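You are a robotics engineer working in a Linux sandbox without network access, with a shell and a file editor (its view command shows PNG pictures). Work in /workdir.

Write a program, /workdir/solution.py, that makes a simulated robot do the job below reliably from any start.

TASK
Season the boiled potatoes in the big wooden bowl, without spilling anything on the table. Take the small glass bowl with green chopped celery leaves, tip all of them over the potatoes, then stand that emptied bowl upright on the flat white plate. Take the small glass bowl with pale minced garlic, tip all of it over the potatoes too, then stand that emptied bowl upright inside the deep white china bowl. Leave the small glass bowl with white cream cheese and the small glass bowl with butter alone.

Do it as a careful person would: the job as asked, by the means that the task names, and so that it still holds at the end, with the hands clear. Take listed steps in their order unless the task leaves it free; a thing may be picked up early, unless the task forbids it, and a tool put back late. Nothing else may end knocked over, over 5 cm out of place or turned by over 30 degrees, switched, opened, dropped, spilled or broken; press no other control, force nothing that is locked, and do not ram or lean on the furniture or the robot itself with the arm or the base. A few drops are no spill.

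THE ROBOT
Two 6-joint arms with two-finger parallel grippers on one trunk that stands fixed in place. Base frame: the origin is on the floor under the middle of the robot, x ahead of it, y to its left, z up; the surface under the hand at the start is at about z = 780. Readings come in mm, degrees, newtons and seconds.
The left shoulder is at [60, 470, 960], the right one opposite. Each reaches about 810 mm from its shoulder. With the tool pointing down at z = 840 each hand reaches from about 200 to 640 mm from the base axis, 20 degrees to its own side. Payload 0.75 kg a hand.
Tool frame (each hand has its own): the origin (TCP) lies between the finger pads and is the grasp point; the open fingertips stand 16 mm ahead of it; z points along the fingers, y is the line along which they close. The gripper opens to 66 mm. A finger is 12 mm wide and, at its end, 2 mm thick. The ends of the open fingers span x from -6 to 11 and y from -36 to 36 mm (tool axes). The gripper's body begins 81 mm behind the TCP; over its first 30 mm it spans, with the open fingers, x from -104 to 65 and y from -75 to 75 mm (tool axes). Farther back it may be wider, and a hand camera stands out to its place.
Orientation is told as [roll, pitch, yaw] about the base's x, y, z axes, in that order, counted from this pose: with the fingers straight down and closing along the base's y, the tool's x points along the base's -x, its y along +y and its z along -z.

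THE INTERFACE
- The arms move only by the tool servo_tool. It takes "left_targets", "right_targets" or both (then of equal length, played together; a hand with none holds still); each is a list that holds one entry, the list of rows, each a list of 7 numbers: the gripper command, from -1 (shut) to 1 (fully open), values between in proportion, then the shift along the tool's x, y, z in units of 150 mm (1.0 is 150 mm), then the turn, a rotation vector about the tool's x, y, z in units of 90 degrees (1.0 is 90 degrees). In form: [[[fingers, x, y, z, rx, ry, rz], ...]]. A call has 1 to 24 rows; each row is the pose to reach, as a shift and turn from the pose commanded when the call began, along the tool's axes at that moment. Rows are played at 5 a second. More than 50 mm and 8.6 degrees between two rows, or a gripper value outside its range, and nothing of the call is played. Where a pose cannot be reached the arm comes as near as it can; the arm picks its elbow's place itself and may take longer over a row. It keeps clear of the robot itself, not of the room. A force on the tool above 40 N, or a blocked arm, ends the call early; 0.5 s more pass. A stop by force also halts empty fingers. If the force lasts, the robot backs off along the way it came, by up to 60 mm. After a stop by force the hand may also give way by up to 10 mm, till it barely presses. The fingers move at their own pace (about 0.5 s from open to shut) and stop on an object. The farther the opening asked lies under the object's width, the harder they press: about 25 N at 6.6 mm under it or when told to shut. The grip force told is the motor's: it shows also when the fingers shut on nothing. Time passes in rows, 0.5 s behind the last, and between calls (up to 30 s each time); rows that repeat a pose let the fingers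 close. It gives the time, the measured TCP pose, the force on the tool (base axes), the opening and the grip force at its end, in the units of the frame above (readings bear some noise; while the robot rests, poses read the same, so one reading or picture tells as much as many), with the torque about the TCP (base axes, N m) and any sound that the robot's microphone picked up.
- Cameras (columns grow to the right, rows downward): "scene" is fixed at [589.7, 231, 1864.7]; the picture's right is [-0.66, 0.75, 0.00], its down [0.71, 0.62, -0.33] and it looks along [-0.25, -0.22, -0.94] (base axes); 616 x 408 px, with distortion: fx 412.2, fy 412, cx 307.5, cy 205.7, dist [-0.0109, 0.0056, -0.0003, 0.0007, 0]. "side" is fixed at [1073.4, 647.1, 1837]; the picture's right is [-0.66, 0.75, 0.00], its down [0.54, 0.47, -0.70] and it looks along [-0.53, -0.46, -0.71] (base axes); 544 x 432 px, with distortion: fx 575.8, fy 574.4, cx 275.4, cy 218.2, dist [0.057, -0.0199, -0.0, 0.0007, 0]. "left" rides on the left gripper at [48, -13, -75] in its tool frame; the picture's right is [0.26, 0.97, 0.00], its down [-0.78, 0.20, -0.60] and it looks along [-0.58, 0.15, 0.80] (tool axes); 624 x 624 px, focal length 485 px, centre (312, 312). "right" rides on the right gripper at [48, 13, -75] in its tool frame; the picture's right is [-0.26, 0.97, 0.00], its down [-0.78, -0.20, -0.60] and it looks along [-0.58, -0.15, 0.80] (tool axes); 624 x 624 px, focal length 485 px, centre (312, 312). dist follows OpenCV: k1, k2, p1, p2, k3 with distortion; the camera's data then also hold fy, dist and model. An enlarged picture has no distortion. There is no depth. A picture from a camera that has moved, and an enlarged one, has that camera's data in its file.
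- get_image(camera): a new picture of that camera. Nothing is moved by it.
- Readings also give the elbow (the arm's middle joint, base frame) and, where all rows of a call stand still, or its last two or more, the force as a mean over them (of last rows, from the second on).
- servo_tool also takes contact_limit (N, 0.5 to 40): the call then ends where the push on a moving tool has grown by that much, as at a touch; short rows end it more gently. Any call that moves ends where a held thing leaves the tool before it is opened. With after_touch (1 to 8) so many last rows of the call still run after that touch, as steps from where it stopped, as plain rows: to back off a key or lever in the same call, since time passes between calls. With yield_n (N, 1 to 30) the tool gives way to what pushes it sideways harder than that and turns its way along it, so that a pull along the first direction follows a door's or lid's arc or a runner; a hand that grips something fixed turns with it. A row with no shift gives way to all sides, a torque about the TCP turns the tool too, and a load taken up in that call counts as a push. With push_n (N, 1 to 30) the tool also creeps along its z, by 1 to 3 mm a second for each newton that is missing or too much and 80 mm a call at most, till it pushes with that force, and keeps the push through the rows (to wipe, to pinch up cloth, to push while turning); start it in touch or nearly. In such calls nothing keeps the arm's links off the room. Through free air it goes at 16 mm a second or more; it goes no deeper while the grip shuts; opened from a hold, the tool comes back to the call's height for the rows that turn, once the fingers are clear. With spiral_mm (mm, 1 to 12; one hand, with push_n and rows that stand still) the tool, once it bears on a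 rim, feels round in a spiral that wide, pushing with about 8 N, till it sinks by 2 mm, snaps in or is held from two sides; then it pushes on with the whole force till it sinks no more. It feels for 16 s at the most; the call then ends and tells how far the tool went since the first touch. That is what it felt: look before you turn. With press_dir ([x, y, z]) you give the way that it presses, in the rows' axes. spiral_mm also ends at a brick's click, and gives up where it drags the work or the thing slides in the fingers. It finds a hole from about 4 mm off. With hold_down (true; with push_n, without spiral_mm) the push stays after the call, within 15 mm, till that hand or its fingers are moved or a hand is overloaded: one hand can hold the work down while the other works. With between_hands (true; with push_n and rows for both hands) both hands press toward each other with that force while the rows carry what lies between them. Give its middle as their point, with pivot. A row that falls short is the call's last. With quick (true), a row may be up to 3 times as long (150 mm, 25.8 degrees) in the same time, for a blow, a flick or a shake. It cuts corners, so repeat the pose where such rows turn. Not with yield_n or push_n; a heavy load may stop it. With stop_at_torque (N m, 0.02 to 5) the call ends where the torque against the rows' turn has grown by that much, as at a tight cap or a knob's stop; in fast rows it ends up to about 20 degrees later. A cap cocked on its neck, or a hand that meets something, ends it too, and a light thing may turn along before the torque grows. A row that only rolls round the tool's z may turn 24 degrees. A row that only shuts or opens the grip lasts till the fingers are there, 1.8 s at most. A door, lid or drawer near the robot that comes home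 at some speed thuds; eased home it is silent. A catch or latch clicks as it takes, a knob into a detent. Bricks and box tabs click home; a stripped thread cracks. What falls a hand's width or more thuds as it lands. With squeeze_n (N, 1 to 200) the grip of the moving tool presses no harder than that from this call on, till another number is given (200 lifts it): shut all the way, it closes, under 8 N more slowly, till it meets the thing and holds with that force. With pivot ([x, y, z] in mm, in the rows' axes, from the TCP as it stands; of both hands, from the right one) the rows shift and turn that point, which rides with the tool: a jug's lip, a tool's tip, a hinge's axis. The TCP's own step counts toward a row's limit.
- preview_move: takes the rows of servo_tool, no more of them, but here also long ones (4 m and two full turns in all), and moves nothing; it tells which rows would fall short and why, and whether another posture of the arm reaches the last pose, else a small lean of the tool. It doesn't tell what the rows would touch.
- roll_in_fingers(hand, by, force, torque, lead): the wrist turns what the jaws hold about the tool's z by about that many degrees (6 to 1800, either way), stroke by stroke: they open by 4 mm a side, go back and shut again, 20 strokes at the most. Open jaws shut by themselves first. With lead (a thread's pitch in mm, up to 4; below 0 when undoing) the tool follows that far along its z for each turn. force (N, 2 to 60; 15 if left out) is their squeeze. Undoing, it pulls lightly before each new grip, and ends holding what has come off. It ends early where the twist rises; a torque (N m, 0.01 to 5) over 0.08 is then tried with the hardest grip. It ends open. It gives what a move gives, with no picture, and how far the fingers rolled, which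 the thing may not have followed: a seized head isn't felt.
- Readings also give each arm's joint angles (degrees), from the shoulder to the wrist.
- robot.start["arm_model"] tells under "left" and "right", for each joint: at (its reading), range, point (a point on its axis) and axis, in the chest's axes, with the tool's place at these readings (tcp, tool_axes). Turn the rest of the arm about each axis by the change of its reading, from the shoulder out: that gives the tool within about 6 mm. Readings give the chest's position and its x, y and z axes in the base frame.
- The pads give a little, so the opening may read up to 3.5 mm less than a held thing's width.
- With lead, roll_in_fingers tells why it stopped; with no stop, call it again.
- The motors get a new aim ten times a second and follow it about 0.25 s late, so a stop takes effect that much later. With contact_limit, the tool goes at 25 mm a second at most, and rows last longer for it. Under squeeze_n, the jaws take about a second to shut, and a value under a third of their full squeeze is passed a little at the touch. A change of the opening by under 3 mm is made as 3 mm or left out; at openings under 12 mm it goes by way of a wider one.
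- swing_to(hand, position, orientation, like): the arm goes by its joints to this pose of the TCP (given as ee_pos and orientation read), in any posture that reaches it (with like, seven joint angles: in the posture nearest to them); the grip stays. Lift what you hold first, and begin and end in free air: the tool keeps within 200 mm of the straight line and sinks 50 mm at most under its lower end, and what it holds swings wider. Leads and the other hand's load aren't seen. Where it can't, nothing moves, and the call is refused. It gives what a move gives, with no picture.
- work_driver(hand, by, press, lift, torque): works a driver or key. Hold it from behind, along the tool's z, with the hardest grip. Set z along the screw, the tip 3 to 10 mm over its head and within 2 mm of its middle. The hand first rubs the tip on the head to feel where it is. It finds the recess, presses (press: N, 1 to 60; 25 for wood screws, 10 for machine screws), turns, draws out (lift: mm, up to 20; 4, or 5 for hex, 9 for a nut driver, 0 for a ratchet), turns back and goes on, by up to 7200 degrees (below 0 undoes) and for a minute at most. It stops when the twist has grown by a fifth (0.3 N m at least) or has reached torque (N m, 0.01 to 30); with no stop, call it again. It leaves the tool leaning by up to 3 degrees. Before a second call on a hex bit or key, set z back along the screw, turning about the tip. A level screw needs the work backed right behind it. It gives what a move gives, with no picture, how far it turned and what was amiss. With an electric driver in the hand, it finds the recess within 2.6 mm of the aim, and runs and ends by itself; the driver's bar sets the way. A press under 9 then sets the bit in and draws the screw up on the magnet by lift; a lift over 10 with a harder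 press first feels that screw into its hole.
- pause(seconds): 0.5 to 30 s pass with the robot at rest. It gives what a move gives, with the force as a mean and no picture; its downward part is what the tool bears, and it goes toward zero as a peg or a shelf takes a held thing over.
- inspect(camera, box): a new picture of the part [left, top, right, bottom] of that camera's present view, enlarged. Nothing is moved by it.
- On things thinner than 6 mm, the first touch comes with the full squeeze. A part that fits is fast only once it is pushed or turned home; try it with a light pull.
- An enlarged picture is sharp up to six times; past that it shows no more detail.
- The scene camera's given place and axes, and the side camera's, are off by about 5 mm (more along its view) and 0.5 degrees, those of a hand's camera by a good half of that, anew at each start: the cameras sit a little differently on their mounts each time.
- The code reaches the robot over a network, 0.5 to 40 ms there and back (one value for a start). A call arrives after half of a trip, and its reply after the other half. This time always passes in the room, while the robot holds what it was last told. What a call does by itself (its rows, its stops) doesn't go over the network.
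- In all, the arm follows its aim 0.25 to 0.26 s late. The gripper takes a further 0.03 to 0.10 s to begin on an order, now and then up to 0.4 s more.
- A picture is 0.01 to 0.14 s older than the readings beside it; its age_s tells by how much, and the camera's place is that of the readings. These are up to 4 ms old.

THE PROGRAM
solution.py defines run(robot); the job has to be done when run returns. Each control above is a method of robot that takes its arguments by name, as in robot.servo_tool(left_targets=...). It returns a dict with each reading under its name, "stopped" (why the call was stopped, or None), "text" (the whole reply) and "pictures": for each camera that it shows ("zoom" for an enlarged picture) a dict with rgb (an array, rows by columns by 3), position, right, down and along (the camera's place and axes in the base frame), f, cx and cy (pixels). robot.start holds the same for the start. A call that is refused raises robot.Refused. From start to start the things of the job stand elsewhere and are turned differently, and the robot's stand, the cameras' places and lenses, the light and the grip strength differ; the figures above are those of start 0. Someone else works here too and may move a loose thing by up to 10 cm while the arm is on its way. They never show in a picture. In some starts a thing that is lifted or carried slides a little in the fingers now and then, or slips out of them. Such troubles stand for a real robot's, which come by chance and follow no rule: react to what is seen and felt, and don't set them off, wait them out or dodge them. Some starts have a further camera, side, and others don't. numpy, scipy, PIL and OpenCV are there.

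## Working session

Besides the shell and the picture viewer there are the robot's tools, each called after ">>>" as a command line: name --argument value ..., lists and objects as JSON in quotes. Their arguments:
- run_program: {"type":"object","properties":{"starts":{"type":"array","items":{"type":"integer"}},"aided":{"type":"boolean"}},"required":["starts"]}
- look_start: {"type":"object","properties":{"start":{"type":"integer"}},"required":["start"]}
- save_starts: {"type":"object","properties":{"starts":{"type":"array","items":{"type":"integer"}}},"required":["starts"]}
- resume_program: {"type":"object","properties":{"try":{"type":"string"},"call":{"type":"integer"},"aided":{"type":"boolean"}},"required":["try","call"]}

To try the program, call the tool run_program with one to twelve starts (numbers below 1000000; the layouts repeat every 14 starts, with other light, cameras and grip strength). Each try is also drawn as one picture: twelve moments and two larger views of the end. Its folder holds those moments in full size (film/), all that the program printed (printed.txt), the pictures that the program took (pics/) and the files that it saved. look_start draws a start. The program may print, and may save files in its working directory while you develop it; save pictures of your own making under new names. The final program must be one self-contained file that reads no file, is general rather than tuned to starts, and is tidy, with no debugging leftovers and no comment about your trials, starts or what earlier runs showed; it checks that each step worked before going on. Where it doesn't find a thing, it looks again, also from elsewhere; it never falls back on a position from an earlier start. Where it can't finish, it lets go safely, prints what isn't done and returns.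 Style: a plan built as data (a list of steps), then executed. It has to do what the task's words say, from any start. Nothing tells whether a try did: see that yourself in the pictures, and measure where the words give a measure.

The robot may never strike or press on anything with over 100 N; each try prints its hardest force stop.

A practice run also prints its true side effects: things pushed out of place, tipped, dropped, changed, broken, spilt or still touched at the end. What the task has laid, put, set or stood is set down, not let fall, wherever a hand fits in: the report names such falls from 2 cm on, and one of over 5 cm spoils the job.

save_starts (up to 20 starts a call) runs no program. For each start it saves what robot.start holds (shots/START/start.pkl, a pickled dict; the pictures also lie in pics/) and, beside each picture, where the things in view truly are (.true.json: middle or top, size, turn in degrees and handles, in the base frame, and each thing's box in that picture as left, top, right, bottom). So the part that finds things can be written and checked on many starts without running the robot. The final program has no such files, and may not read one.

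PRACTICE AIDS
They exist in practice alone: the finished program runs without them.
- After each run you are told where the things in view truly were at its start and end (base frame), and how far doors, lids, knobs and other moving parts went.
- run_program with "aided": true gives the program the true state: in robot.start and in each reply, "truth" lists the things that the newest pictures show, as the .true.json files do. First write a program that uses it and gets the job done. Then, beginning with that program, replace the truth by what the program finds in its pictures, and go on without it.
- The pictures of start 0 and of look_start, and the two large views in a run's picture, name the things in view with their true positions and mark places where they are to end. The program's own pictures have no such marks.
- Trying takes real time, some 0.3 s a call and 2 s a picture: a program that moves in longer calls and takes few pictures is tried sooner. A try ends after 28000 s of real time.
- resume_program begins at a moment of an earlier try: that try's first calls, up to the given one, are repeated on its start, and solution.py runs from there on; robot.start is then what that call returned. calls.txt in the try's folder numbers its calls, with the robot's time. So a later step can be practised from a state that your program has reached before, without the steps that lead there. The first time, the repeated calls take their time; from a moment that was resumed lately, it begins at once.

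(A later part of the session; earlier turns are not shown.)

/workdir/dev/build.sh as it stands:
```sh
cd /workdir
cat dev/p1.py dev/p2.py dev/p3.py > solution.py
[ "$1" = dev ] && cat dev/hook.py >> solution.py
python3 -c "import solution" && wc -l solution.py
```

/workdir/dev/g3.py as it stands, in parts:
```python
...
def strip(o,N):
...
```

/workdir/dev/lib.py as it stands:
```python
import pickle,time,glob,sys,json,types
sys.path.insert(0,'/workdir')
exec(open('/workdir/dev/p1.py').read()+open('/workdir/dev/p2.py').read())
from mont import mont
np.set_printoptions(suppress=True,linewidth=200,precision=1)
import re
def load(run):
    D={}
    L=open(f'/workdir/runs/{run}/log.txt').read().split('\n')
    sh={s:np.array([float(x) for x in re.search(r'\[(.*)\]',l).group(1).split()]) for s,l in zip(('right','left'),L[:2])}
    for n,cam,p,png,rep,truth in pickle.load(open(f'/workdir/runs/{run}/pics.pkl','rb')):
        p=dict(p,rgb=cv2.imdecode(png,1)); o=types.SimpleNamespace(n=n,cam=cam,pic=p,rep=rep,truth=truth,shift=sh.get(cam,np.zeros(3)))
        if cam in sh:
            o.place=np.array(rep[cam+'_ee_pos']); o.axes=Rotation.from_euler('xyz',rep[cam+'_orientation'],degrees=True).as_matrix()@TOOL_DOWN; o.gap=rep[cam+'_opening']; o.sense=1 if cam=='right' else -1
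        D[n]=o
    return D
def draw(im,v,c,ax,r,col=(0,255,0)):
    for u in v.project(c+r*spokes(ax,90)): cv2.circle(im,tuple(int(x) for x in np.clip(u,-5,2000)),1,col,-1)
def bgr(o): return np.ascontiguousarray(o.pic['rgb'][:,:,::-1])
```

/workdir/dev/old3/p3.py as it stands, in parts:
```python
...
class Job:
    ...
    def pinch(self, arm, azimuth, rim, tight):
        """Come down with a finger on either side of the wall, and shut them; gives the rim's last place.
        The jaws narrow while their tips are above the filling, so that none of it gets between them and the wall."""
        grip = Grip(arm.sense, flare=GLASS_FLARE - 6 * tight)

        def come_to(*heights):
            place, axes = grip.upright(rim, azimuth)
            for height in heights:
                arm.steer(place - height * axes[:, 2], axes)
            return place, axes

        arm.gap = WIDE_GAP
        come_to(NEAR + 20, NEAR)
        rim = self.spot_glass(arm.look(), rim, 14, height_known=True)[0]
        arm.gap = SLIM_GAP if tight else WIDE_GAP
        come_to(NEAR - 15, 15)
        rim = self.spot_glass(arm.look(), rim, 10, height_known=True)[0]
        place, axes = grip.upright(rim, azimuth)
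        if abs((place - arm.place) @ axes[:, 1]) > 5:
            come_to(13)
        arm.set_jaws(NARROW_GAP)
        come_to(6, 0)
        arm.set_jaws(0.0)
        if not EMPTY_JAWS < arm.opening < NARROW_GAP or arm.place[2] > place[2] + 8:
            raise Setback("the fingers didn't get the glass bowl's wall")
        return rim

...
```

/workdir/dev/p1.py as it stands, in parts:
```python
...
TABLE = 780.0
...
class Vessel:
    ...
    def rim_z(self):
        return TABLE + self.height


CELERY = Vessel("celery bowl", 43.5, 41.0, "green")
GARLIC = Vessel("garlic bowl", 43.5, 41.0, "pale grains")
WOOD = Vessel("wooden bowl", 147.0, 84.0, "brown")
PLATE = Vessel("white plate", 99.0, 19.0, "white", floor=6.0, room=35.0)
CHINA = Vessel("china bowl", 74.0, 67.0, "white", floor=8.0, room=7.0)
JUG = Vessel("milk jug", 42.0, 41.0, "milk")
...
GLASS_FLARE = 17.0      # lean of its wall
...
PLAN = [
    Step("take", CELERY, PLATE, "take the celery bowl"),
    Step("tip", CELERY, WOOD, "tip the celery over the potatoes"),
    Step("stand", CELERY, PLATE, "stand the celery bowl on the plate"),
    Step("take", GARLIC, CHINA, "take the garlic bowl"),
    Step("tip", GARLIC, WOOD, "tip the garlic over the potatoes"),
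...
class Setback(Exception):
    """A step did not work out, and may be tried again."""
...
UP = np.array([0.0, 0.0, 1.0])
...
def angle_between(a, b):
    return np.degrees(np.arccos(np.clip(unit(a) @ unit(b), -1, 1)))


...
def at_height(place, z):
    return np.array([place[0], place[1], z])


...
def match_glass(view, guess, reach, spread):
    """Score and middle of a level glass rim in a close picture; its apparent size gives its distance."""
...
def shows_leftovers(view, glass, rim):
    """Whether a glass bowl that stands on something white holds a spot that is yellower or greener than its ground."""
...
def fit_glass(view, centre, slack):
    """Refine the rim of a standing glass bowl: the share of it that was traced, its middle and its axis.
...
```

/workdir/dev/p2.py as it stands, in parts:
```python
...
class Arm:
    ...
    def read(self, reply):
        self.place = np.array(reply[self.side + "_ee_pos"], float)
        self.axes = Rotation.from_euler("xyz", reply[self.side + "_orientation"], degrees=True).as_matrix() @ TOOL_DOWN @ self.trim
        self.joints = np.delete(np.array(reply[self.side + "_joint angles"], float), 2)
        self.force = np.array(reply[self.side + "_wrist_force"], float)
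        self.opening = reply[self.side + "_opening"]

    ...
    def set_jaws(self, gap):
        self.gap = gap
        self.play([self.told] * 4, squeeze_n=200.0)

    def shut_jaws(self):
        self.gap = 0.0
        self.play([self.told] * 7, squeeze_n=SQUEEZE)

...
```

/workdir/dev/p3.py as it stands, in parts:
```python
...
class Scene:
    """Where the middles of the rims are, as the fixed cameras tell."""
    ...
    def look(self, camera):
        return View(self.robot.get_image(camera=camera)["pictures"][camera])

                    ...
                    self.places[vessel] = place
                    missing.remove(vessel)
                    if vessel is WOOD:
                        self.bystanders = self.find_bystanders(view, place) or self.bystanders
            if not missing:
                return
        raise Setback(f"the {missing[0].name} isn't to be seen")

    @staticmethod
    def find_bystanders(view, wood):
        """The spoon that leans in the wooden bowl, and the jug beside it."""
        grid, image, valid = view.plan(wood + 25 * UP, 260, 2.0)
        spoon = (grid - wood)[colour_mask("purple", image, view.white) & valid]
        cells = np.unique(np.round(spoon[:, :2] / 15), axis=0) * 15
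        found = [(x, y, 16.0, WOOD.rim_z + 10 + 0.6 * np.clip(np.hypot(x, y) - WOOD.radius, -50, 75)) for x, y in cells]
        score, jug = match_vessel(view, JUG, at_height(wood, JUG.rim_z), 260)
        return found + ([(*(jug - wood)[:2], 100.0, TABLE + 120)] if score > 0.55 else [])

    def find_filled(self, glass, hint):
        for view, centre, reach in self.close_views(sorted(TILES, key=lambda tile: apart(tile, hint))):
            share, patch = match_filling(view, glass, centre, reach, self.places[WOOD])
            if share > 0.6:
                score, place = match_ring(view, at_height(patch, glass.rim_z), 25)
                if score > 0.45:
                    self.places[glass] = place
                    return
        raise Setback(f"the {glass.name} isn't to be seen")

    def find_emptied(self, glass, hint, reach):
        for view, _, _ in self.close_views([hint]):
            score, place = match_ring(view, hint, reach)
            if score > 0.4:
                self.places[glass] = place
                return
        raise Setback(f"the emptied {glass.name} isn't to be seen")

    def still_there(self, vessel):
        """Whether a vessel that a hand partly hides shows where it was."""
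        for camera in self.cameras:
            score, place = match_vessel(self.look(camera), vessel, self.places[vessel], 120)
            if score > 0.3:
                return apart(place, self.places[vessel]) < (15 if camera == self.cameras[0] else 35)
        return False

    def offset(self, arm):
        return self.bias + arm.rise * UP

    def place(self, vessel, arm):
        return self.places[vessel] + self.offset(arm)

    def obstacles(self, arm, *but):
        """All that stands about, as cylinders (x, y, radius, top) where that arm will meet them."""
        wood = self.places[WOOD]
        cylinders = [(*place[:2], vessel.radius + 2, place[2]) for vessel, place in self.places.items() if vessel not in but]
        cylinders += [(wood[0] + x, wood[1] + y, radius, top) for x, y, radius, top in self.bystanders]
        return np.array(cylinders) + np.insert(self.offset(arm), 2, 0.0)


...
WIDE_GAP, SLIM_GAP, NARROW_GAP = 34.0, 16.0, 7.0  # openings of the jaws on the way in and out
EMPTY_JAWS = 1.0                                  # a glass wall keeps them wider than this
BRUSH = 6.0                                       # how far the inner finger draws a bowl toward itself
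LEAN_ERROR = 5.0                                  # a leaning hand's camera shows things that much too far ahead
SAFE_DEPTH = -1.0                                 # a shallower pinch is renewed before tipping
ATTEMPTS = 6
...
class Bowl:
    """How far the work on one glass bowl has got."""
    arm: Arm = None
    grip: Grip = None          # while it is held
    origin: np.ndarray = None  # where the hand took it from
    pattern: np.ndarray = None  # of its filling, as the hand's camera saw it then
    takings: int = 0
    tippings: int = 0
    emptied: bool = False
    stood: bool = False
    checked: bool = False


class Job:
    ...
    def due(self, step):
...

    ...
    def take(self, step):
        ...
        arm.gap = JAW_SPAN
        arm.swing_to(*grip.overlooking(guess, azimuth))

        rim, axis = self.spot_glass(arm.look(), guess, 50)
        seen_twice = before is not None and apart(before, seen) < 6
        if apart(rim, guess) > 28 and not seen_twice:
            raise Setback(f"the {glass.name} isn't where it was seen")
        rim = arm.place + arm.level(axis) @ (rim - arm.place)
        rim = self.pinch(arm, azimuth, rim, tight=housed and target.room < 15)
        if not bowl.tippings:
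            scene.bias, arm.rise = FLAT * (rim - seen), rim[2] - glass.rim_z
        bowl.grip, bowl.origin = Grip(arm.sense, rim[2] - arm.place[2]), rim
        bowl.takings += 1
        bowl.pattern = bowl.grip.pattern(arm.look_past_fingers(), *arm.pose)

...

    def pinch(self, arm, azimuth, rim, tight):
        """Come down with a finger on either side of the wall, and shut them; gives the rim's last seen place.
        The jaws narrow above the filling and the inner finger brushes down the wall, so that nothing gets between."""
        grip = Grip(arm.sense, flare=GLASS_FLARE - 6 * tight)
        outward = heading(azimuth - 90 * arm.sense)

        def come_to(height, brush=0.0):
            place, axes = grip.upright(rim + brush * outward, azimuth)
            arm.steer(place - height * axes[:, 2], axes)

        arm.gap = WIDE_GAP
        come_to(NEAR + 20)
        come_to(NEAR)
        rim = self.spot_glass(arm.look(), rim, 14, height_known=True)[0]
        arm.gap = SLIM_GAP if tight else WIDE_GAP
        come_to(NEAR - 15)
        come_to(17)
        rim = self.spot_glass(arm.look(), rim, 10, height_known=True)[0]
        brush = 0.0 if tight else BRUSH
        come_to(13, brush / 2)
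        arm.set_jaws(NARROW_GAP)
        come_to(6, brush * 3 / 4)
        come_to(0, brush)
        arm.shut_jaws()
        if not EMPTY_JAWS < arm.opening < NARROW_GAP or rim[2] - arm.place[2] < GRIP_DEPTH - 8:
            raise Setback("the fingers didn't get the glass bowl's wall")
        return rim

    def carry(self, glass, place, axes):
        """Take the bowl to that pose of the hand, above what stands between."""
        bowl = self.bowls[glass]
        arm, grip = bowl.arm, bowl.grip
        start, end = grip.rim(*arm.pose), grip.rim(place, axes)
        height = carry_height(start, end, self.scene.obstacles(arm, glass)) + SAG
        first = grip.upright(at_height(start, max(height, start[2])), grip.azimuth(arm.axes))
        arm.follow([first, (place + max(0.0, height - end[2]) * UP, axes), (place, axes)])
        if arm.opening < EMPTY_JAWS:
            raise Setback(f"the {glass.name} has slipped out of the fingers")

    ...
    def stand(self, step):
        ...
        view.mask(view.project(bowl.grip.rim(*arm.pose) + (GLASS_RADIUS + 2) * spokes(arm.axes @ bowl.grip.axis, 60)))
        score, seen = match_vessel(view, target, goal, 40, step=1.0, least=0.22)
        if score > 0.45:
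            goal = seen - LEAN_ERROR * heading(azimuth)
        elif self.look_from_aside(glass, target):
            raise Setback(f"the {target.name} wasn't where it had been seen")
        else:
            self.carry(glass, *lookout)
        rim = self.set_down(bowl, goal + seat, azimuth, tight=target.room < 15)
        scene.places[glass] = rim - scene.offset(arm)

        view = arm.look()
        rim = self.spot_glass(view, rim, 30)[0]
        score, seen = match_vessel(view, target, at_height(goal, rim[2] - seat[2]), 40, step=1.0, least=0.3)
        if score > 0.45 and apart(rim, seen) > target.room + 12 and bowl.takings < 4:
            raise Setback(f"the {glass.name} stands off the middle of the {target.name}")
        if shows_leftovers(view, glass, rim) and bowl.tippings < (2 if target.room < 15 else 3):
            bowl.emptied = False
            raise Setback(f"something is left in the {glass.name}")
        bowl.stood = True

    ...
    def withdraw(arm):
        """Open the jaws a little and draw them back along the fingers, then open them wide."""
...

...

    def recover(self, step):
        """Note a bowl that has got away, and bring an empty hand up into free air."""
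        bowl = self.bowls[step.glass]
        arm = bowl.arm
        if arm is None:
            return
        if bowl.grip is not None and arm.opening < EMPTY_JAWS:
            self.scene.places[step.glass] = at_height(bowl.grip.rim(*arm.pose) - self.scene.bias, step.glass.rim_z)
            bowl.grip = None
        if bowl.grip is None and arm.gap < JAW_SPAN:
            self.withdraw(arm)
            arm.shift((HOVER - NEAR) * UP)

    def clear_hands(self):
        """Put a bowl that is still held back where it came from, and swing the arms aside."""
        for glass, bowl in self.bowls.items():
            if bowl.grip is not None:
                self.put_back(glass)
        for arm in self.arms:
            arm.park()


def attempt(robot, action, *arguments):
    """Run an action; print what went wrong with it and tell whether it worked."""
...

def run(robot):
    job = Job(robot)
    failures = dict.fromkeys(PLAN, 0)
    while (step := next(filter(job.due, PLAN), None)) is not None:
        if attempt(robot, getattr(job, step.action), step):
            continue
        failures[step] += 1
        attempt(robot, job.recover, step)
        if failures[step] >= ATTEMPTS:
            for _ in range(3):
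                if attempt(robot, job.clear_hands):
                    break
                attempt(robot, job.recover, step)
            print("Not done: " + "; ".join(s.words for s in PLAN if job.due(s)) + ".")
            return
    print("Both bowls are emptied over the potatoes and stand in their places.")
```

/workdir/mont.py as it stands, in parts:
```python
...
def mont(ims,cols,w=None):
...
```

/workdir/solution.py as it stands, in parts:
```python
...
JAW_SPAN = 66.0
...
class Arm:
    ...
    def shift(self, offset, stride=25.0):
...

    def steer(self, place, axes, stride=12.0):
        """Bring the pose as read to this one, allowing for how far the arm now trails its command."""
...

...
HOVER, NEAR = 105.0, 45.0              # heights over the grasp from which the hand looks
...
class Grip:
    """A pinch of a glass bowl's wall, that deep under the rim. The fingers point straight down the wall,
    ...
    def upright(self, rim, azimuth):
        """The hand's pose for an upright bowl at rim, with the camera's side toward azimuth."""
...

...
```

View /workdir/tmp/a.png

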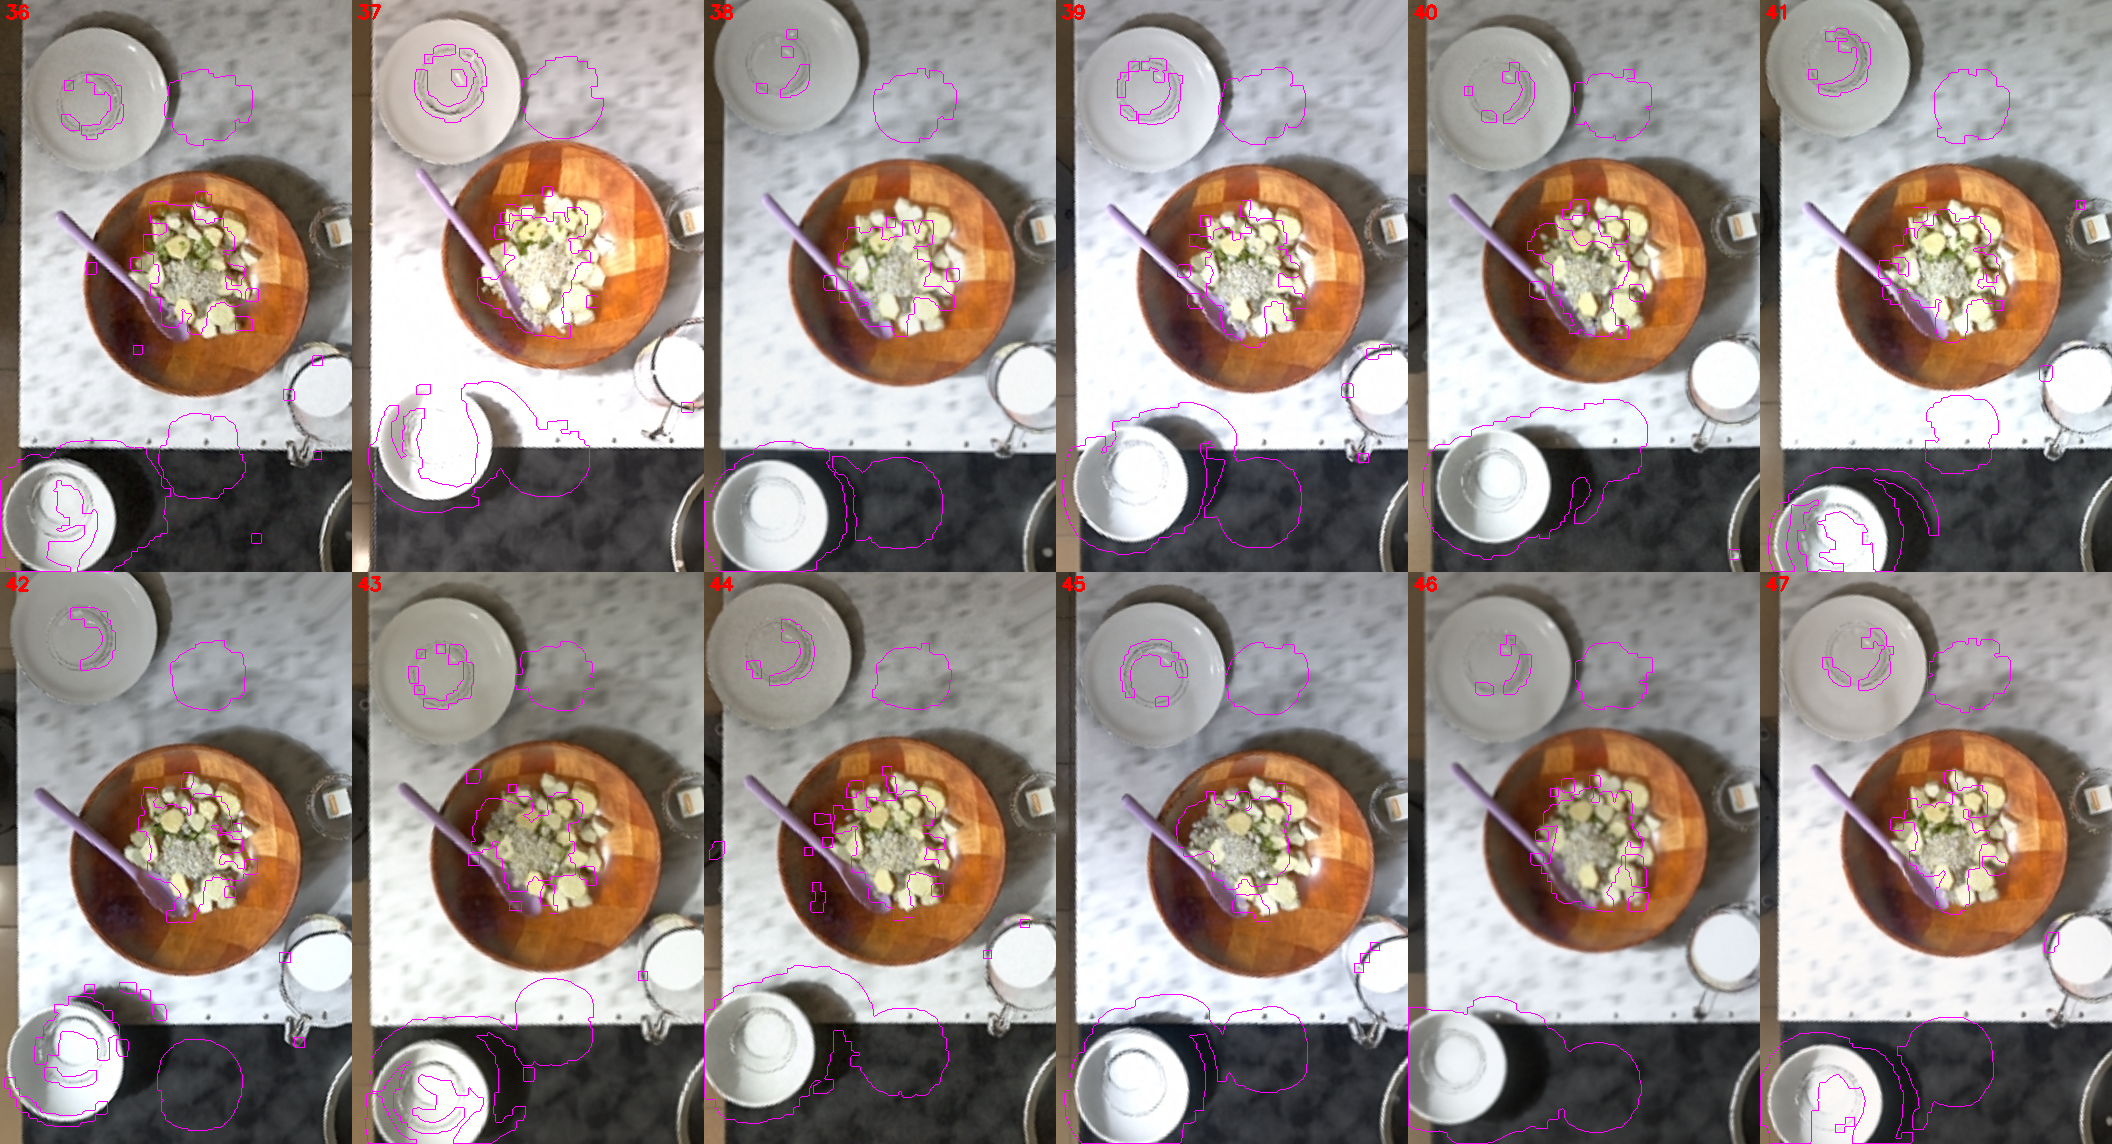

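```bash
cd /workdir; python3 - <<'E'
p=open('dev/p3.py').read()
old=p[p.index("    def pinch(self"):p.index("    def carry(self")]
o=open('dev/old3/p3.py').read()
new=o[o.index("    def pinch(self"):o.index("    def carry(self")].replace("arm.set_jaws(0.0)","arm.shut_jaws()")
p=p.replace(old,new)
p=p.replace('''BRUSH = 6.0                                       # how far the inner finger draws a bowl toward itself
''','')
open('dev/p3.py','w').write(p)
E
cat > dev/marg.py <<'E'
import re,sys,collections,numpy as np
S=collections.defaultdict(list)
for run in sys.argv[1:]:
    step='init'; k=collections.Counter()
    for l in open(f'/workdir/runs/{run}/log.txt'):
        if l.startswith('=='): step=l.split()[1]+(' garlic' if 'garlic' in l else ' celery'); k.clear()
        m=re.match(r'\s+(match_\w+|fit_glass) (.*?)(?:guess \[[^\]]*\])? ?(-?\d\.\d\d) \[',l)
        if m:
            key=(step,m.group(1),m.group(2).strip()); k[key]+=1
            S[key+(min(k[key],3),)].append((float(m.group(3)),run[9:]))
for key,v in sorted(S.items()):
    v.sort(); print(' '.join(map(str,key)).replace('match_',''),'n',len(v),' '.join('%.2f(%s)'%x for x in v[:3]),'med %.2f'%v[len(v)//2][0])
E
python3 dev/marg.py $(ls runs | grep -E '^0(26|34)')
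```

```text
check celery ring  1 n 20 0.62(46) 0.65(31) 0.65(38) med 0.74
check celery vessel white plate 1 n 20 0.73(25) 0.73(36) 0.73(43) med 0.78
check garlic ring  1 n 20 0.69(38) 0.70(37) 0.71(27) med 0.76
check garlic vessel china bowl 1 n 20 0.83(37) 0.87(28) 0.91(26) med 0.92
init fingers  1 n 20 0.52(43) 0.63(39) 0.66(20) med 0.71
init fingers  2 n 20 0.45(42) 0.46(44) 0.47(45) med 0.58
stand celery fit_glass  1 n 22 0.85(31) 0.88(42) 0.90(25) med 0.93
stand celery glass  1 n 22 0.65(47) 0.68(38) 0.71(28) med 0.74
stand celery vessel white plate 1 n 22 0.57(31) 0.62(39) 0.65(35) med 0.77
stand celery vessel white plate 2 n 22 0.46(47) 0.53(26) 0.53(28) med 0.56
stand garlic fit_glass  1 n 23 0.76(27) 0.78(46) 0.79(29) med 0.84
stand garlic fingers  1 n 1 0.52(42) med 0.52
stand garlic glass  1 n 23 0.57(42) 0.65(46) 0.66(29) med 0.73
stand garlic vessel china bowl 1 n 23 0.69(43) 0.74(35) 0.74(42) med 0.83
stand garlic vessel china bowl 2 n 23 0.65(27) 0.65(39) 0.66(29) med 0.73
take celery fit_glass  1 n 26 0.63(35) 0.65(46) 0.67(37) med 0.75
take celery fit_glass  2 n 26 0.37(31) 0.41(44) 0.42(40) med 0.58
take celery fit_glass  3 n 26 0.24(40) 0.28(40) 0.30(29) med 0.41
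take celery filling celery bowl 1 n 24 0.00(25) 0.00(27) 0.00(36) med 1.00
take celery filling celery bowl 2 n 8 0.00(20) 0.99(35) 1.00(25) med 1.00
take celery filling celery bowl 3 n 1 1.00(20) med 1.00
take celery glass  1 n 26 0.59(37) 0.59(47) 0.60(26) med 0.65
take celery glass  2 n 26 0.31(35) 0.31(38) 0.32(36) med 0.39
take celery glass  3 n 26 0.22(40) 0.24(31) 0.27(43) med 0.34
take celery ring  1 n 26 0.60(40) 0.64(46) 0.65(40) med 0.75
take celery vessel china bowl 1 n 26 0.82(37) 0.88(29) 0.88(39) med 0.92
take celery vessel milk jug 1 n 26 0.42(45) 0.43(27) 0.45(28) med 0.77
take celery vessel white plate 1 n 26 0.72(25) 0.73(45) 0.74(36) med 0.78
take celery vessel wooden bowl 1 n 26 0.91(29) 0.91(37) 0.91(40) med 0.93
take garlic fit_glass  1 n 24 0.72(40) 0.78(36) 0.78(43) med 0.90
take garlic fit_glass  2 n 24 0.25(29) 0.32(27) 0.44(46) med 0.57
take garlic fit_glass  3 n 24 0.22(38) 0.23(46) 0.25(29) med 0.38
take garlic filling garlic bowl 1 n 21 0.05(41) 0.10(27) 0.10(36) med 0.99
take garlic filling garlic bowl 2 n 6 0.95(25) 1.00(27) 1.00(36) med 1.00
take garlic fingers  1 n 7 0.43(42) 0.46(43) 0.52(43) med 0.59
take garlic glass  1 n 24 0.62(43) 0.64(20) 0.64(29) med 0.69
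take garlic glass  2 n 24 0.27(36) 0.28(27) 0.29(29) med 0.41
take garlic glass  3 n 24 0.22(38) 0.22(46) 0.24(29) med 0.27
take garlic ring  1 n 24 0.51(26) 0.61(31) 0.68(35) med 0.73
take garlic vessel china bowl 1 n 24 0.82(37) 0.89(29) 0.89(39) med 0.92
take garlic vessel milk jug 1 n 24 0.43(27) 0.43(45) 0.46(28) med 0.77
take garlic vessel white plate 1 n 24 0.73(36) 0.73(43) 0.73(43) med 0.77
take garlic vessel wooden bowl 1 n 24 0.91(29) 0.91(37) 0.92(20) med 0.93
tip celery vessel wooden bowl 1 n 22 0.73(43) 0.76(46) 0.77(26) med 0.81
tip garlic vessel wooden bowl 1 n 23 0.72(37) 0.74(46) 0.76(20) med 0.81
```

```bash
cd /workdir; python3 - <<'E'
p=open('dev/p3.py').read()
old=p[p.index("    @staticmethod\n    def spot_glass"):p.index("    def carry(self")]
new='''    @staticmethod
    def spot_glass(view, guess, reach):
        """The middle and axis of a standing glass bowl's rim, as a hand's camera shows it from above."""
        score, centre = match_glass(view, guess, reach, 0.12)
        share, centre, axis = fit_glass(view, centre, 8.0)
        if score < 0.25 or share < 0.25 or angle_between(axis, UP) > 14:
            raise Setback("no upright glass bowl shows under the hand")
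        return centre, axis

    @staticmethod
    def track_glass(view, rim, reach):
        """The middle of that rim from close by, where the fingers hide much of it; None if it doesn't show."""
        score, centre = match_glass(view, rim, reach, 0.0)
        share, centre, _ = fit_glass(view, centre, 0.4)
        return centre if min(score, share) > 0.15 else None

    def pinch(self, arm, azimuth, rim, tight):
        """Come down with a finger on either side of the wall, and shut them; gives the rim's last place.
        The jaws narrow while their tips are above the filling, so that none of it gets between them and the wall."""
        grip = Grip(arm.sense, flare=GLASS_FLARE - 6 * tight)

        def come_to(*heights):
            place, axes = grip.upright(rim, azimuth)
            for height in heights:
                arm.steer(place - height * axes[:, 2], axes)

        arm.gap = WIDE_GAP
        come_to(NEAR + 20, NEAR)
        rim = self.track_glass(arm.look(), rim, 14)
        if rim is None:
            raise Setback("the glass bowl no longer shows under the hand")
        arm.gap = SLIM_GAP if tight else WIDE_GAP
        come_to(NEAR - 15, 15)
        closer = self.track_glass(arm.look(), rim, 10)
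        rim = rim if closer is None else closer
        place, axes = grip.upright(rim, azimuth)
        if abs((place - arm.place) @ axes[:, 1]) > 5:
            come_to(13)
        arm.set_jaws(NARROW_GAP)
        come_to(6, 0)
        arm.shut_jaws()
        if not EMPTY_JAWS < arm.opening < NARROW_GAP or arm.place[2] > place[2] + 8:
            raise Setback("the fingers didn't get the glass bowl's wall")
        return rim

'''
p=p.replace(old,new)
p=p.replace('''        if shows_leftovers(view, glass, rim) and bowl.tippings < (2 if target.room < 15 else 3):
''','''        bowl.leftovers = shows_leftovers(view, glass, rim)
        if bowl.leftovers and bowl.tippings < (2 if target.tight else 3):
''')
p=p.replace("tight=target.room < 15","tight=target.tight").replace("tight=housed and target.room < 15","tight=housed and target.tight")
p=p.replace('''    emptied: bool = False
''','''    emptied: bool = False
    leftovers: bool = False
''')
old=p[p.index("def run(robot):"):]
new='''def run(robot):
    job = Job(robot)
    failures = dict.fromkeys(PLAN, 0)
    while (step := next(filter(job.due, PLAN), None)) is not None and failures[step] < ATTEMPTS:
        if not attempt(robot, getattr(job, step.action), step):
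            failures[step] += 1
            attempt(robot, job.recover)
    for _ in range(3):
        if attempt(robot, job.clear_hands):
            break
        attempt(robot, job.recover)
    undone = [step.words for step in PLAN if job.due(step)]
    undone += [f"get the last bits out of the {glass.name}" for glass, bowl in job.bowls.items() if bowl.leftovers]
    print(f"Not done: {'; '.join(undone)}." if undone else "Both bowls are emptied over the potatoes and stand in their places.")
'''
p=p.replace(old,new)
old=p[p.index("    def recover(self"):p.index("    def clear_hands")]
new='''    def recover(self):
        """Note a bowl that has got away, and bring the empty hands up into free air."""
        for glass, bowl in self.bowls.items():
            if bowl.grip is not None and bowl.arm.opening < EMPTY_JAWS:
                self.scene.places[glass] = at_height(bowl.grip.rim(*bowl.arm.pose) - self.scene.bias, glass.rim_z)
                bowl.grip = None
        for arm in self.arms:
            if arm.gap < JAW_SPAN and not any(bowl.grip and bowl.arm is arm for bowl in self.bowls.values()):
                self.withdraw(arm)
                arm.shift((HOVER - NEAR) * UP)

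'''
p=p.replace(old,new)
open('dev/p3.py','w').write(p)
p=open('dev/p1.py').read()
p=p.replace('''        return TABLE + self.height

''','''        return TABLE + self.height

    @property
    def tight(self):
        """Whether a hand that holds a glass bowl barely fits in."""
        return self.room < 15

''')
open('dev/p1.py','w').write(p)
E
cat > dev/fault.py <<'E'

_V=open('/workdir/tmp/variants').read().split()
_F={}
_run2=run
def run(robot):
    V=open('/workdir/tmp/variants').read().split(); open('/workdir/tmp/variants','w').write(' '.join(V[1:])); print('FAULT',V[0])
    _F.clear()
    for f in V[0].split('+'):
        k,*a=f.split(':'); _F[k]=np.array([float(x) for x in a]+[0.0])
    _run2(robot)
_ff=Scene.find_filled
def _ff2(self,glass,hint):
    _ff(self,glass,hint); k=glass.name.split()[0]
    if k in _F: self.places[glass]=self.places[glass]+_F.pop(k)
Scene.find_filled=_ff2
_tk=Job.take
def _tk2(self,step):
    _tk(self,step); g=step.glass.name[0]; arm=self.bowls[step.glass].arm
    for k,v in (('wood'+g,WOOD),('target'+g,step.target)):
        if k in _F: self.scene.places[v]=self.scene.places[v]+_F.pop(k)
    if 'slip'+g in _F:
        arm.shift(_F.pop('slip'+g)[0]*UP,10.0); arm.set_jaws(14.0); arm.shift(40*UP); arm.shut_jaws()
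Job.take=_tk2
_lk=Scene.look
def _lk2(self,camera):
    v=_lk(self,camera)
    if 'blind' in _F and (camera=='scene' or _F['blind'][0]): v.rgb[:]=90
    return v
Scene.look=_lk2
_en=Scene.enlarge
def _en2(self,camera,*a):
    v=_en(self,camera,*a)
    if 'blind' in _F and (camera=='scene' or _F['blind'][0]): v.rgb[:]=90
    return v
Scene.enlarge=_en2
_st=Job.stand
def _st2(self,step):
    if 'nostand' in _F: raise Setback('injected')
    _st(self,step)
Job.stand=_st2
E
sh dev/build.sh dev; cat dev/fault.py >> solution.py; echo celery:60:-60+woodc:-50:60+targetc:-30:80+garlic:-25:20+targetg:55:30 targetc:35:-20+woodg:20:10+targetg:-25:20 slipc:30+slipg:40 blind:0 blind:1 nostand > tmp/variants; sed -i 's/getattr(a\[0\],.words.,None) or a\[0\].name if a else/(getattr(a[0],"words",None) or a[0].name) if a else/' dev/hook.py
```

```text
1161 solution.py
```

>>> run_program --starts '[0]' --aided true

```text
start 0: the program ran to its end; ended at 291 s after 173 calls; force stops 0; side effects: none; picture: runs/035_start0/film.png
truly, at the start (base frame, mm): small glass bowl middle [550.0, -230.0, 801.0], turned -90.0 degrees; wooden bowl middle [530.0, 0.0, 822.0], turned -90.0 degrees; side plate middle [388.0, -296.0, 790.0], turned 93.0 degrees; small glass bowl middle [541.0, 316.0, 801.0], turned -7.0 degrees; serving dish middle [371.0, 265.0, 814.0], turned 61.0 degrees; serving spoon middle [434.0, -4.0, 845.0], turned -134.0 degrees; potato piece middle [457.0, 11.0, 798.0], turned -89.0 degrees; potato piece middle [481.0, -2.0, 815.0], turned -97.0 degrees; potato piece middle [471.0, 25.0, 795.0], turned -89.0 degrees; potato piece middle [473.0, -19.0, 798.0], turned -93.0 degrees; potato piece middle [487.0, -59.0, 800.0], turned -90.0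 degrees; potato piece middle [509.0, -40.0, 814.0], turned -89.0 degrees; potato piece middle [520.0, 45.0, 814.0], turned -86.0 degrees; potato piece middle [482.0, 5.0, 796.0], turned -92.0 degrees; potato piece middle [504.0, -75.0, 801.0], turned -92.0 degrees; potato piece middle [502.0, 24.0, 797.0], turned -91.0 degrees
truly, at the end (base frame, mm): small glass bowl middle [385.0, -283.0, 807.0], turned -71.0 degrees; wooden bowl middle [530.0, 0.0, 822.0], turned -90.0 degrees; side plate middle [388.0, -296.0, 790.0], turned 93.0 degrees; small glass bowl middle [374.0, 264.0, 809.0], turned -33.0 degrees; serving dish middle [368.0, 271.0, 814.0], turned 64.0 degrees; dish cloth middle [601.0, -701.0, 769.0], its own corners [[434.0, -573.0, 769.0], [471.0, -857.0, 769.0], [759.0, -825.0, 769.0], [721.0, -540.0, 770.0]], 100% lying open
truly, parts that move: salt spout flap turns from 0 (shut) to 55 (open) degrees: -0 at the start, -0 to -0 on the way, -0 at the end
FAULT celery:60:-60+woodc:-50:60+targetc:-30:80+garlic:-25:20+targetg:55:30
Trouble: no upright glass bowl shows under the hand.
Trouble: the wooden bowl wasn't where it had been seen.
Trouble: the white plate wasn't where it had been seen.
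Trouble: something is left in the celery bowl.
Trouble: the garlic bowl isn't where it was seen.
Trouble: the china bowl wasn't where it had been seen.
Both bowls are emptied over the potatoes and stand in their places.
```

>>> run_program --starts '[21]' --aided true

```text
start 21: the program ran to its end; ended at 166 s after 107 calls; force stops 0; side effects: none; picture: runs/036_start21/film.png
truly, at the start (base frame, mm): small glass bowl middle [600.0, -230.0, 801.0], turned -90.0 degrees; wooden bowl middle [580.0, 0.0, 822.0], turned -90.0 degrees; side plate middle [445.0, -240.0, 790.0], turned -90.0 degrees; small glass bowl middle [588.0, 363.0, 801.0], turned -141.0 degrees; serving dish middle [407.0, 279.0, 814.0], turned -162.0 degrees; serving spoon middle [484.0, -4.0, 845.0], turned -134.0 degrees; potato piece middle [507.0, 11.0, 798.0], turned -89.0 degrees; potato piece middle [521.0, 25.0, 795.0], turned -89.0 degrees; potato piece middle [531.0, -3.0, 815.0], turned -97.0 degrees; potato piece middle [522.0, -20.0, 798.0], turned -93.0 degrees; potato piece middle [532.0, 5.0, 796.0], turned -92.0 degrees; potato piece middle [570.0, 45.0, 814.0], turned -86.0 degrees; potato piece middle [552.0, 24.0, 797.0], turned -91.0 degrees; potato piece middle [563.0, 0.0, 811.0], turned -85.0 degrees
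truly, at the end (base frame, mm): small glass bowl middle [434.0, -245.0, 807.0], turned -85.0 degrees; wooden bowl middle [580.0, 0.0, 822.0], turned -90.0 degrees; side plate middle [445.0, -240.0, 790.0], turned -90.0 degrees; small glass bowl middle [411.0, 288.0, 809.0], turned -177.0 degrees; serving dish middle [403.0, 287.0, 814.0], turned -159.0 degrees; teaspoon middle [670.0, 700.0, 787.0], turned -78.0 degrees; dish cloth middle [651.0, -701.0, 769.0], its own corners [[484.0, -573.0, 769.0], [521.0, -858.0, 769.0], [809.0, -825.0, 769.0], [771.0, -540.0, 770.0]], 100% lying open
truly, parts that move: kitchen scale tare button slides from 0 (shut) to 2 (open) mm: -0 at the start, -0 to -0 on the way, -0 at the end
FAULT targetc:35:-20+woodg:20:10+targetg:-25:20
Trouble: the wooden bowl wasn't where it had been seen.
Both bowls are emptied over the potatoes and stand in their places.
```

>>> run_program --starts '[22]' --aided true

```text
start 22: the program ran to its end; ended at 316 s after 204 calls; force stops 0; side effects: none; picture: runs/037_start22/film.png
truly, at the start (base frame, mm): small glass bowl middle [600.0, -180.0, 801.0], turned -90.0 degrees; wooden bowl middle [580.0, 50.0, 822.0], turned -90.0 degrees; side plate middle [445.0, -190.0, 790.0], turned -90.0 degrees; small glass bowl middle [593.0, 293.0, 801.0], turned -13.0 degrees; serving dish middle [410.0, 364.0, 814.0], turned 73.0 degrees; serving spoon middle [484.0, 46.0, 845.0], turned -134.0 degrees; potato piece middle [507.0, 61.0, 798.0], turned -89.0 degrees; potato piece middle [531.0, 48.0, 815.0], turned -97.0 degrees; potato piece middle [521.0, 75.0, 795.0], turned -89.0 degrees; potato piece middle [570.0, 95.0, 814.0], turned -86.0 degrees;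 potato piece middle [523.0, 31.0, 798.0], turned -93.0 degrees; potato piece middle [552.0, 74.0, 797.0], turned -91.0 degrees; potato piece middle [563.0, 50.0, 811.0], turned -85.0 degrees; potato piece middle [537.0, -9.0, 800.0], turned -90.0 degrees; potato piece middle [554.0, -25.0, 801.0], turned -92.0 degrees; potato piece middle [559.0, 10.0, 814.0], turned -89.0 degrees
truly, at the end (base frame, mm): small glass bowl middle [433.0, -184.0, 807.0], turned -81.0 degrees; wooden bowl middle [580.0, 50.0, 822.0], turned -90.0 degrees; side plate middle [445.0, -190.0, 790.0], turned -90.0 degrees; small glass bowl middle [393.0, 356.0, 809.0], turned -30.0 degrees; serving dish middle [393.0, 365.0, 814.0], turned 77.0 degrees; dish cloth middle [651.0, -651.0, 769.0], its own corners [[484.0, -523.0, 769.0], [521.0, -807.0, 769.0], [809.0, -775.0, 769.0], [771.0, -490.0, 770.0]], 100% lying open; teaspoon middle [670.0, 750.0, 787.0], turned -78.0 degrees
FAULT slipc:30+slipg:40
Trouble: the celery bowl has slipped out of the fingers.
Trouble: the garlic bowl has slipped out of the fingers.
Trouble: something is left in the garlic bowl.
Both bowls are emptied over the potatoes and stand in their places.
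```

>>> run_program --starts '[35]' --aided true

```text
start 35: the program ran to its end; ended at 156 s after 125 calls; force stops 0; side effects: none; picture: runs/038_start35/film.png
truly, at the start (base frame, mm): small glass bowl middle [600.0, -230.0, 801.0], turned -90.0 degrees; wooden bowl middle [580.0, 0.0, 822.0], turned -90.0 degrees; side plate middle [445.0, -240.0, 790.0], turned -90.0 degrees; small glass bowl middle [588.0, 363.0, 801.0], turned -141.0 degrees; serving dish middle [407.0, 279.0, 814.0], turned -162.0 degrees; serving spoon middle [484.0, -4.0, 845.0], turned -134.0 degrees; potato piece middle [507.0, 11.0, 798.0], turned -89.0 degrees; potato piece middle [521.0, 25.0, 795.0], turned -89.0 degrees; potato piece middle [531.0, -2.0, 815.0], turned -97.0 degrees; potato piece middle [523.0, -19.0, 798.0], turned -93.0 degrees; potato piece middle [532.0, 5.0, 796.0], turned -92.0 degrees; potato piece middle [570.0, 45.0, 814.0], turned -86.0 degrees; potato piece middle [552.0, 24.0, 797.0], turned -91.0 degrees; potato piece middle [563.0, 0.0, 811.0], turned -85.0 degrees; potato piece middle [548.0, -21.0, 794.0], turned -89.0 degrees; potato piece middle [559.0, -40.0, 814.0], turned -89.0 degrees
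truly, at the end (base frame, mm): small glass bowl middle [433.0, -247.0, 807.0], turned -83.0 degrees; wooden bowl middle [580.0, 0.0, 822.0], turned -90.0 degrees; side plate middle [445.0, -240.0, 790.0], turned -90.0 degrees; small glass bowl middle [413.0, 291.0, 809.0], turned -169.0 degrees; serving dish middle [405.0, 289.0, 814.0], turned -157.0 degrees; teaspoon middle [670.0, 700.0, 787.0], turned -78.0 degrees; dish cloth middle [651.0, -701.0, 769.0], its own corners [[484.0, -573.0, 769.0], [521.0, -857.0, 769.0], [809.0, -825.0, 769.0], [771.0, -540.0, 770.0]], 100% lying open
truly, parts that move: kitchen scale tare button slides from 0 (shut) to 2 (open) mm: -0 at the start, -0 to -0 on the way, -0 at the end
FAULT blind:0
Both bowls are emptied over the potatoes and stand in their places.
```

>>> run_program --starts '[24]' --aided true

```text
start 24: the program ran to its end; ended at 239 s after 86 calls; force stops 0; side effects: none; picture: runs/039_start24/film.png
truly, at the start (base frame, mm): small glass bowl middle [600.0, -230.0, 801.0], turned -90.0 degrees; wooden bowl middle [580.0, 0.0, 822.0], turned -90.0 degrees; side plate middle [426.0, -287.0, 790.0], turned -102.0 degrees; small glass bowl middle [584.0, 313.0, 801.0], turned 74.0 degrees; serving dish middle [417.0, 321.0, 814.0], turned 1.0 degrees; serving spoon middle [484.0, -4.0, 845.0], turned -134.0 degrees; potato piece middle [507.0, 11.0, 798.0], turned -89.0 degrees; potato piece middle [521.0, 25.0, 795.0], turned -89.0 degrees; potato piece middle [531.0, -3.0, 815.0], turned -97.0 degrees; potato piece middle [522.0, -20.0, 798.0], turned -93.0 degrees; potato piece middle [570.0, 45.0, 814.0], turned -86.0 degrees; potato piece middle [552.0,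 24.0, 797.0], turned -91.0 degrees; potato piece middle [563.0, 0.0, 811.0], turned -85.0 degrees; potato piece middle [559.0, -40.0, 814.0], turned -89.0 degrees; potato piece middle [537.0, -60.0, 800.0], turned -90.0 degrees
truly, at the end (base frame, mm): small glass bowl middle [600.0, -230.0, 801.0], turned -90.0 degrees; wooden bowl middle [580.0, 0.0, 822.0], turned -90.0 degrees; side plate middle [426.0, -287.0, 790.0], turned -102.0 degrees; small glass bowl middle [584.0, 313.0, 801.0], turned 74.0 degrees; serving dish middle [417.0, 321.0, 814.0], turned 1.0 degrees; teaspoon middle [670.0, 700.0, 787.0], turned -78.0 degrees; dish cloth middle [651.0, -701.0, 769.0], its own corners [[484.0, -573.0, 769.0], [521.0, -858.0, 769.0], [809.0, -825.0, 769.0], [771.0, -540.0, 770.0]], 100% lying open
FAULT blind:1
Trouble: the wooden bowl isn't to be seen.
Trouble: the wooden bowl isn't to be seen.
Trouble: the wooden bowl isn't to be seen.
Trouble: the wooden bowl isn't to be seen.
Trouble: the wooden bowl isn't to be seen.
Trouble: the wooden bowl isn't to be seen.
Not done: take the celery bowl; tip the celery over the potatoes; stand the celery bowl on the plate; take the garlic bowl; tip the garlic over the potatoes; stand the garlic bowl in the china bowl; see that the celery bowl is still on the plate; see that the garlic bowl is still in the china bowl.
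```

>>> run_program --starts '[30]' --aided true

```text
start 30: the program ran to its end; ended at 82 s after 46 calls; force stops 0; side effects: none; picture: runs/040_start30/film.png
truly, at the start (base frame, mm): small glass bowl middle [550.0, -230.0, 801.0], turned -90.0 degrees; wooden bowl middle [530.0, 0.0, 822.0], turned -90.0 degrees; side plate middle [372.0, -261.0, 790.0], turned -89.0 degrees; small glass bowl middle [543.0, 277.0, 801.0], turned -84.0 degrees; serving dish middle [358.0, 255.0, 814.0], turned 161.0 degrees; serving spoon middle [434.0, -4.0, 845.0], turned -134.0 degrees; potato piece middle [457.0, 11.0, 798.0], turned -89.0 degrees; potato piece middle [481.0, -2.0, 815.0], turned -97.0 degrees; potato piece middle [471.0, 25.0, 795.0], turned -89.0 degrees; potato piece middle [473.0, -19.0, 798.0], turned -93.0 degrees; potato piece middle [520.0, 45.0, 814.0], turned -86.0 degrees; potato piece middle [502.0, 24.0, 797.0], turned -91.0 degrees; potato piece middle [513.0, 0.0, 811.0], turned -85.0 degrees; potato piece middle [509.0, -40.0, 814.0], turned -89.0 degrees; potato piece middle [498.0, -21.0, 794.0], turned -89.0 degrees; potato piece middle [487.0, -59.0, 800.0], turned -90.0 degrees
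truly, at the end (base frame, mm): small glass bowl middle [549.0, -233.0, 801.0], turned -88.0 degrees; wooden bowl middle [530.0, 0.0, 822.0], turned -90.0 degrees; side plate middle [372.0, -261.0, 790.0], turned -89.0 degrees; small glass bowl middle [543.0, 277.0, 801.0], turned -84.0 degrees; serving dish middle [358.0, 255.0, 814.0], turned 161.0 degrees; teaspoon middle [620.0, 700.0, 787.0], turned -78.0 degrees; dish cloth middle [601.0, -701.0, 769.0], its own corners [[434.0, -573.0, 769.0], [471.0, -857.0, 769.0], [759.0, -825.0, 769.0], [721.0, -540.0, 770.0]], 100% lying open
FAULT nostand
Trouble: injected.
Trouble: injected.
Trouble: injected.
Trouble: injected.
Trouble: injected.
Trouble: injected.
Not done: take the celery bowl; stand the celery bowl on the plate; take the garlic bowl; tip the garlic over the potatoes; stand the garlic bowl in the china bowl; see that the celery bowl is still on the plate; see that the garlic bowl is still in the china bowl.
```

```bash
cd /workdir; grep -E 'PIC|match_vessel' runs/039_start24/log.txt | sed -E 's/ glass.*//; s/guess \[[^]]*\]//' | head -26 | cut -c1-100; python3 - <<'E'
exec(open('/workdir/dev/lib.py').read())
D=load('039_start24'); ims=[cv2.resize(bgr(o),(400,400)) for o in D.values() if o.cam in('left','right')][:4]
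cv2.imwrite('/workdir/tmp/a.png',mont(ims,4))
E
```

```text
  #3 PIC get_image scene
    match_vessel wooden bowl  0.00 [-197. -657.  864.]
    match_vessel white plate  0.00 [-149. -609.  799.]
    match_vessel china bowl  0.00 [-124. -584.  847.]
  #4 PIC get_image side
    match_vessel wooden bowl  0.00 [-197. -657.  864.]
    match_vessel white plate  0.00 [-149. -609.  799.]
    match_vessel china bowl  0.00 [-124. -584.  847.]
  #6 PIC get_image right
    match_vessel wooden bowl  0.41 [555.  17. 864.]
    match_vessel white plate  0.57 [ 401. -267.  799.]
    match_vessel china bowl  0.44 [ 388. -232.  847.]
  #9 PIC get_image right
    match_vessel wooden bowl  0.10 [ 163. -349.  864.]
    match_vessel white plate  0.60 [ 419. -263.  799.]
    match_vessel china bowl  0.46 [ 400. -302.  847.]
  #12 PIC get_image left
    match_vessel wooden bowl  0.47 [573.   1. 864.]
    match_vessel white plate  0.42 [445. 371. 799.]
    match_vessel china bowl  0.54 [422. 322. 847.]
  #15 PIC get_image left
    match_vessel wooden bowl  0.10 [175. 433. 864.]
    match_vessel white plate  0.40 [427. 337. 799.]
    match_vessel china bowl  0.93 [416. 328. 847.]
  #17 PIC get_image scene
    match_vessel wooden bowl  0.00 [-197. -657.  864.]
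```

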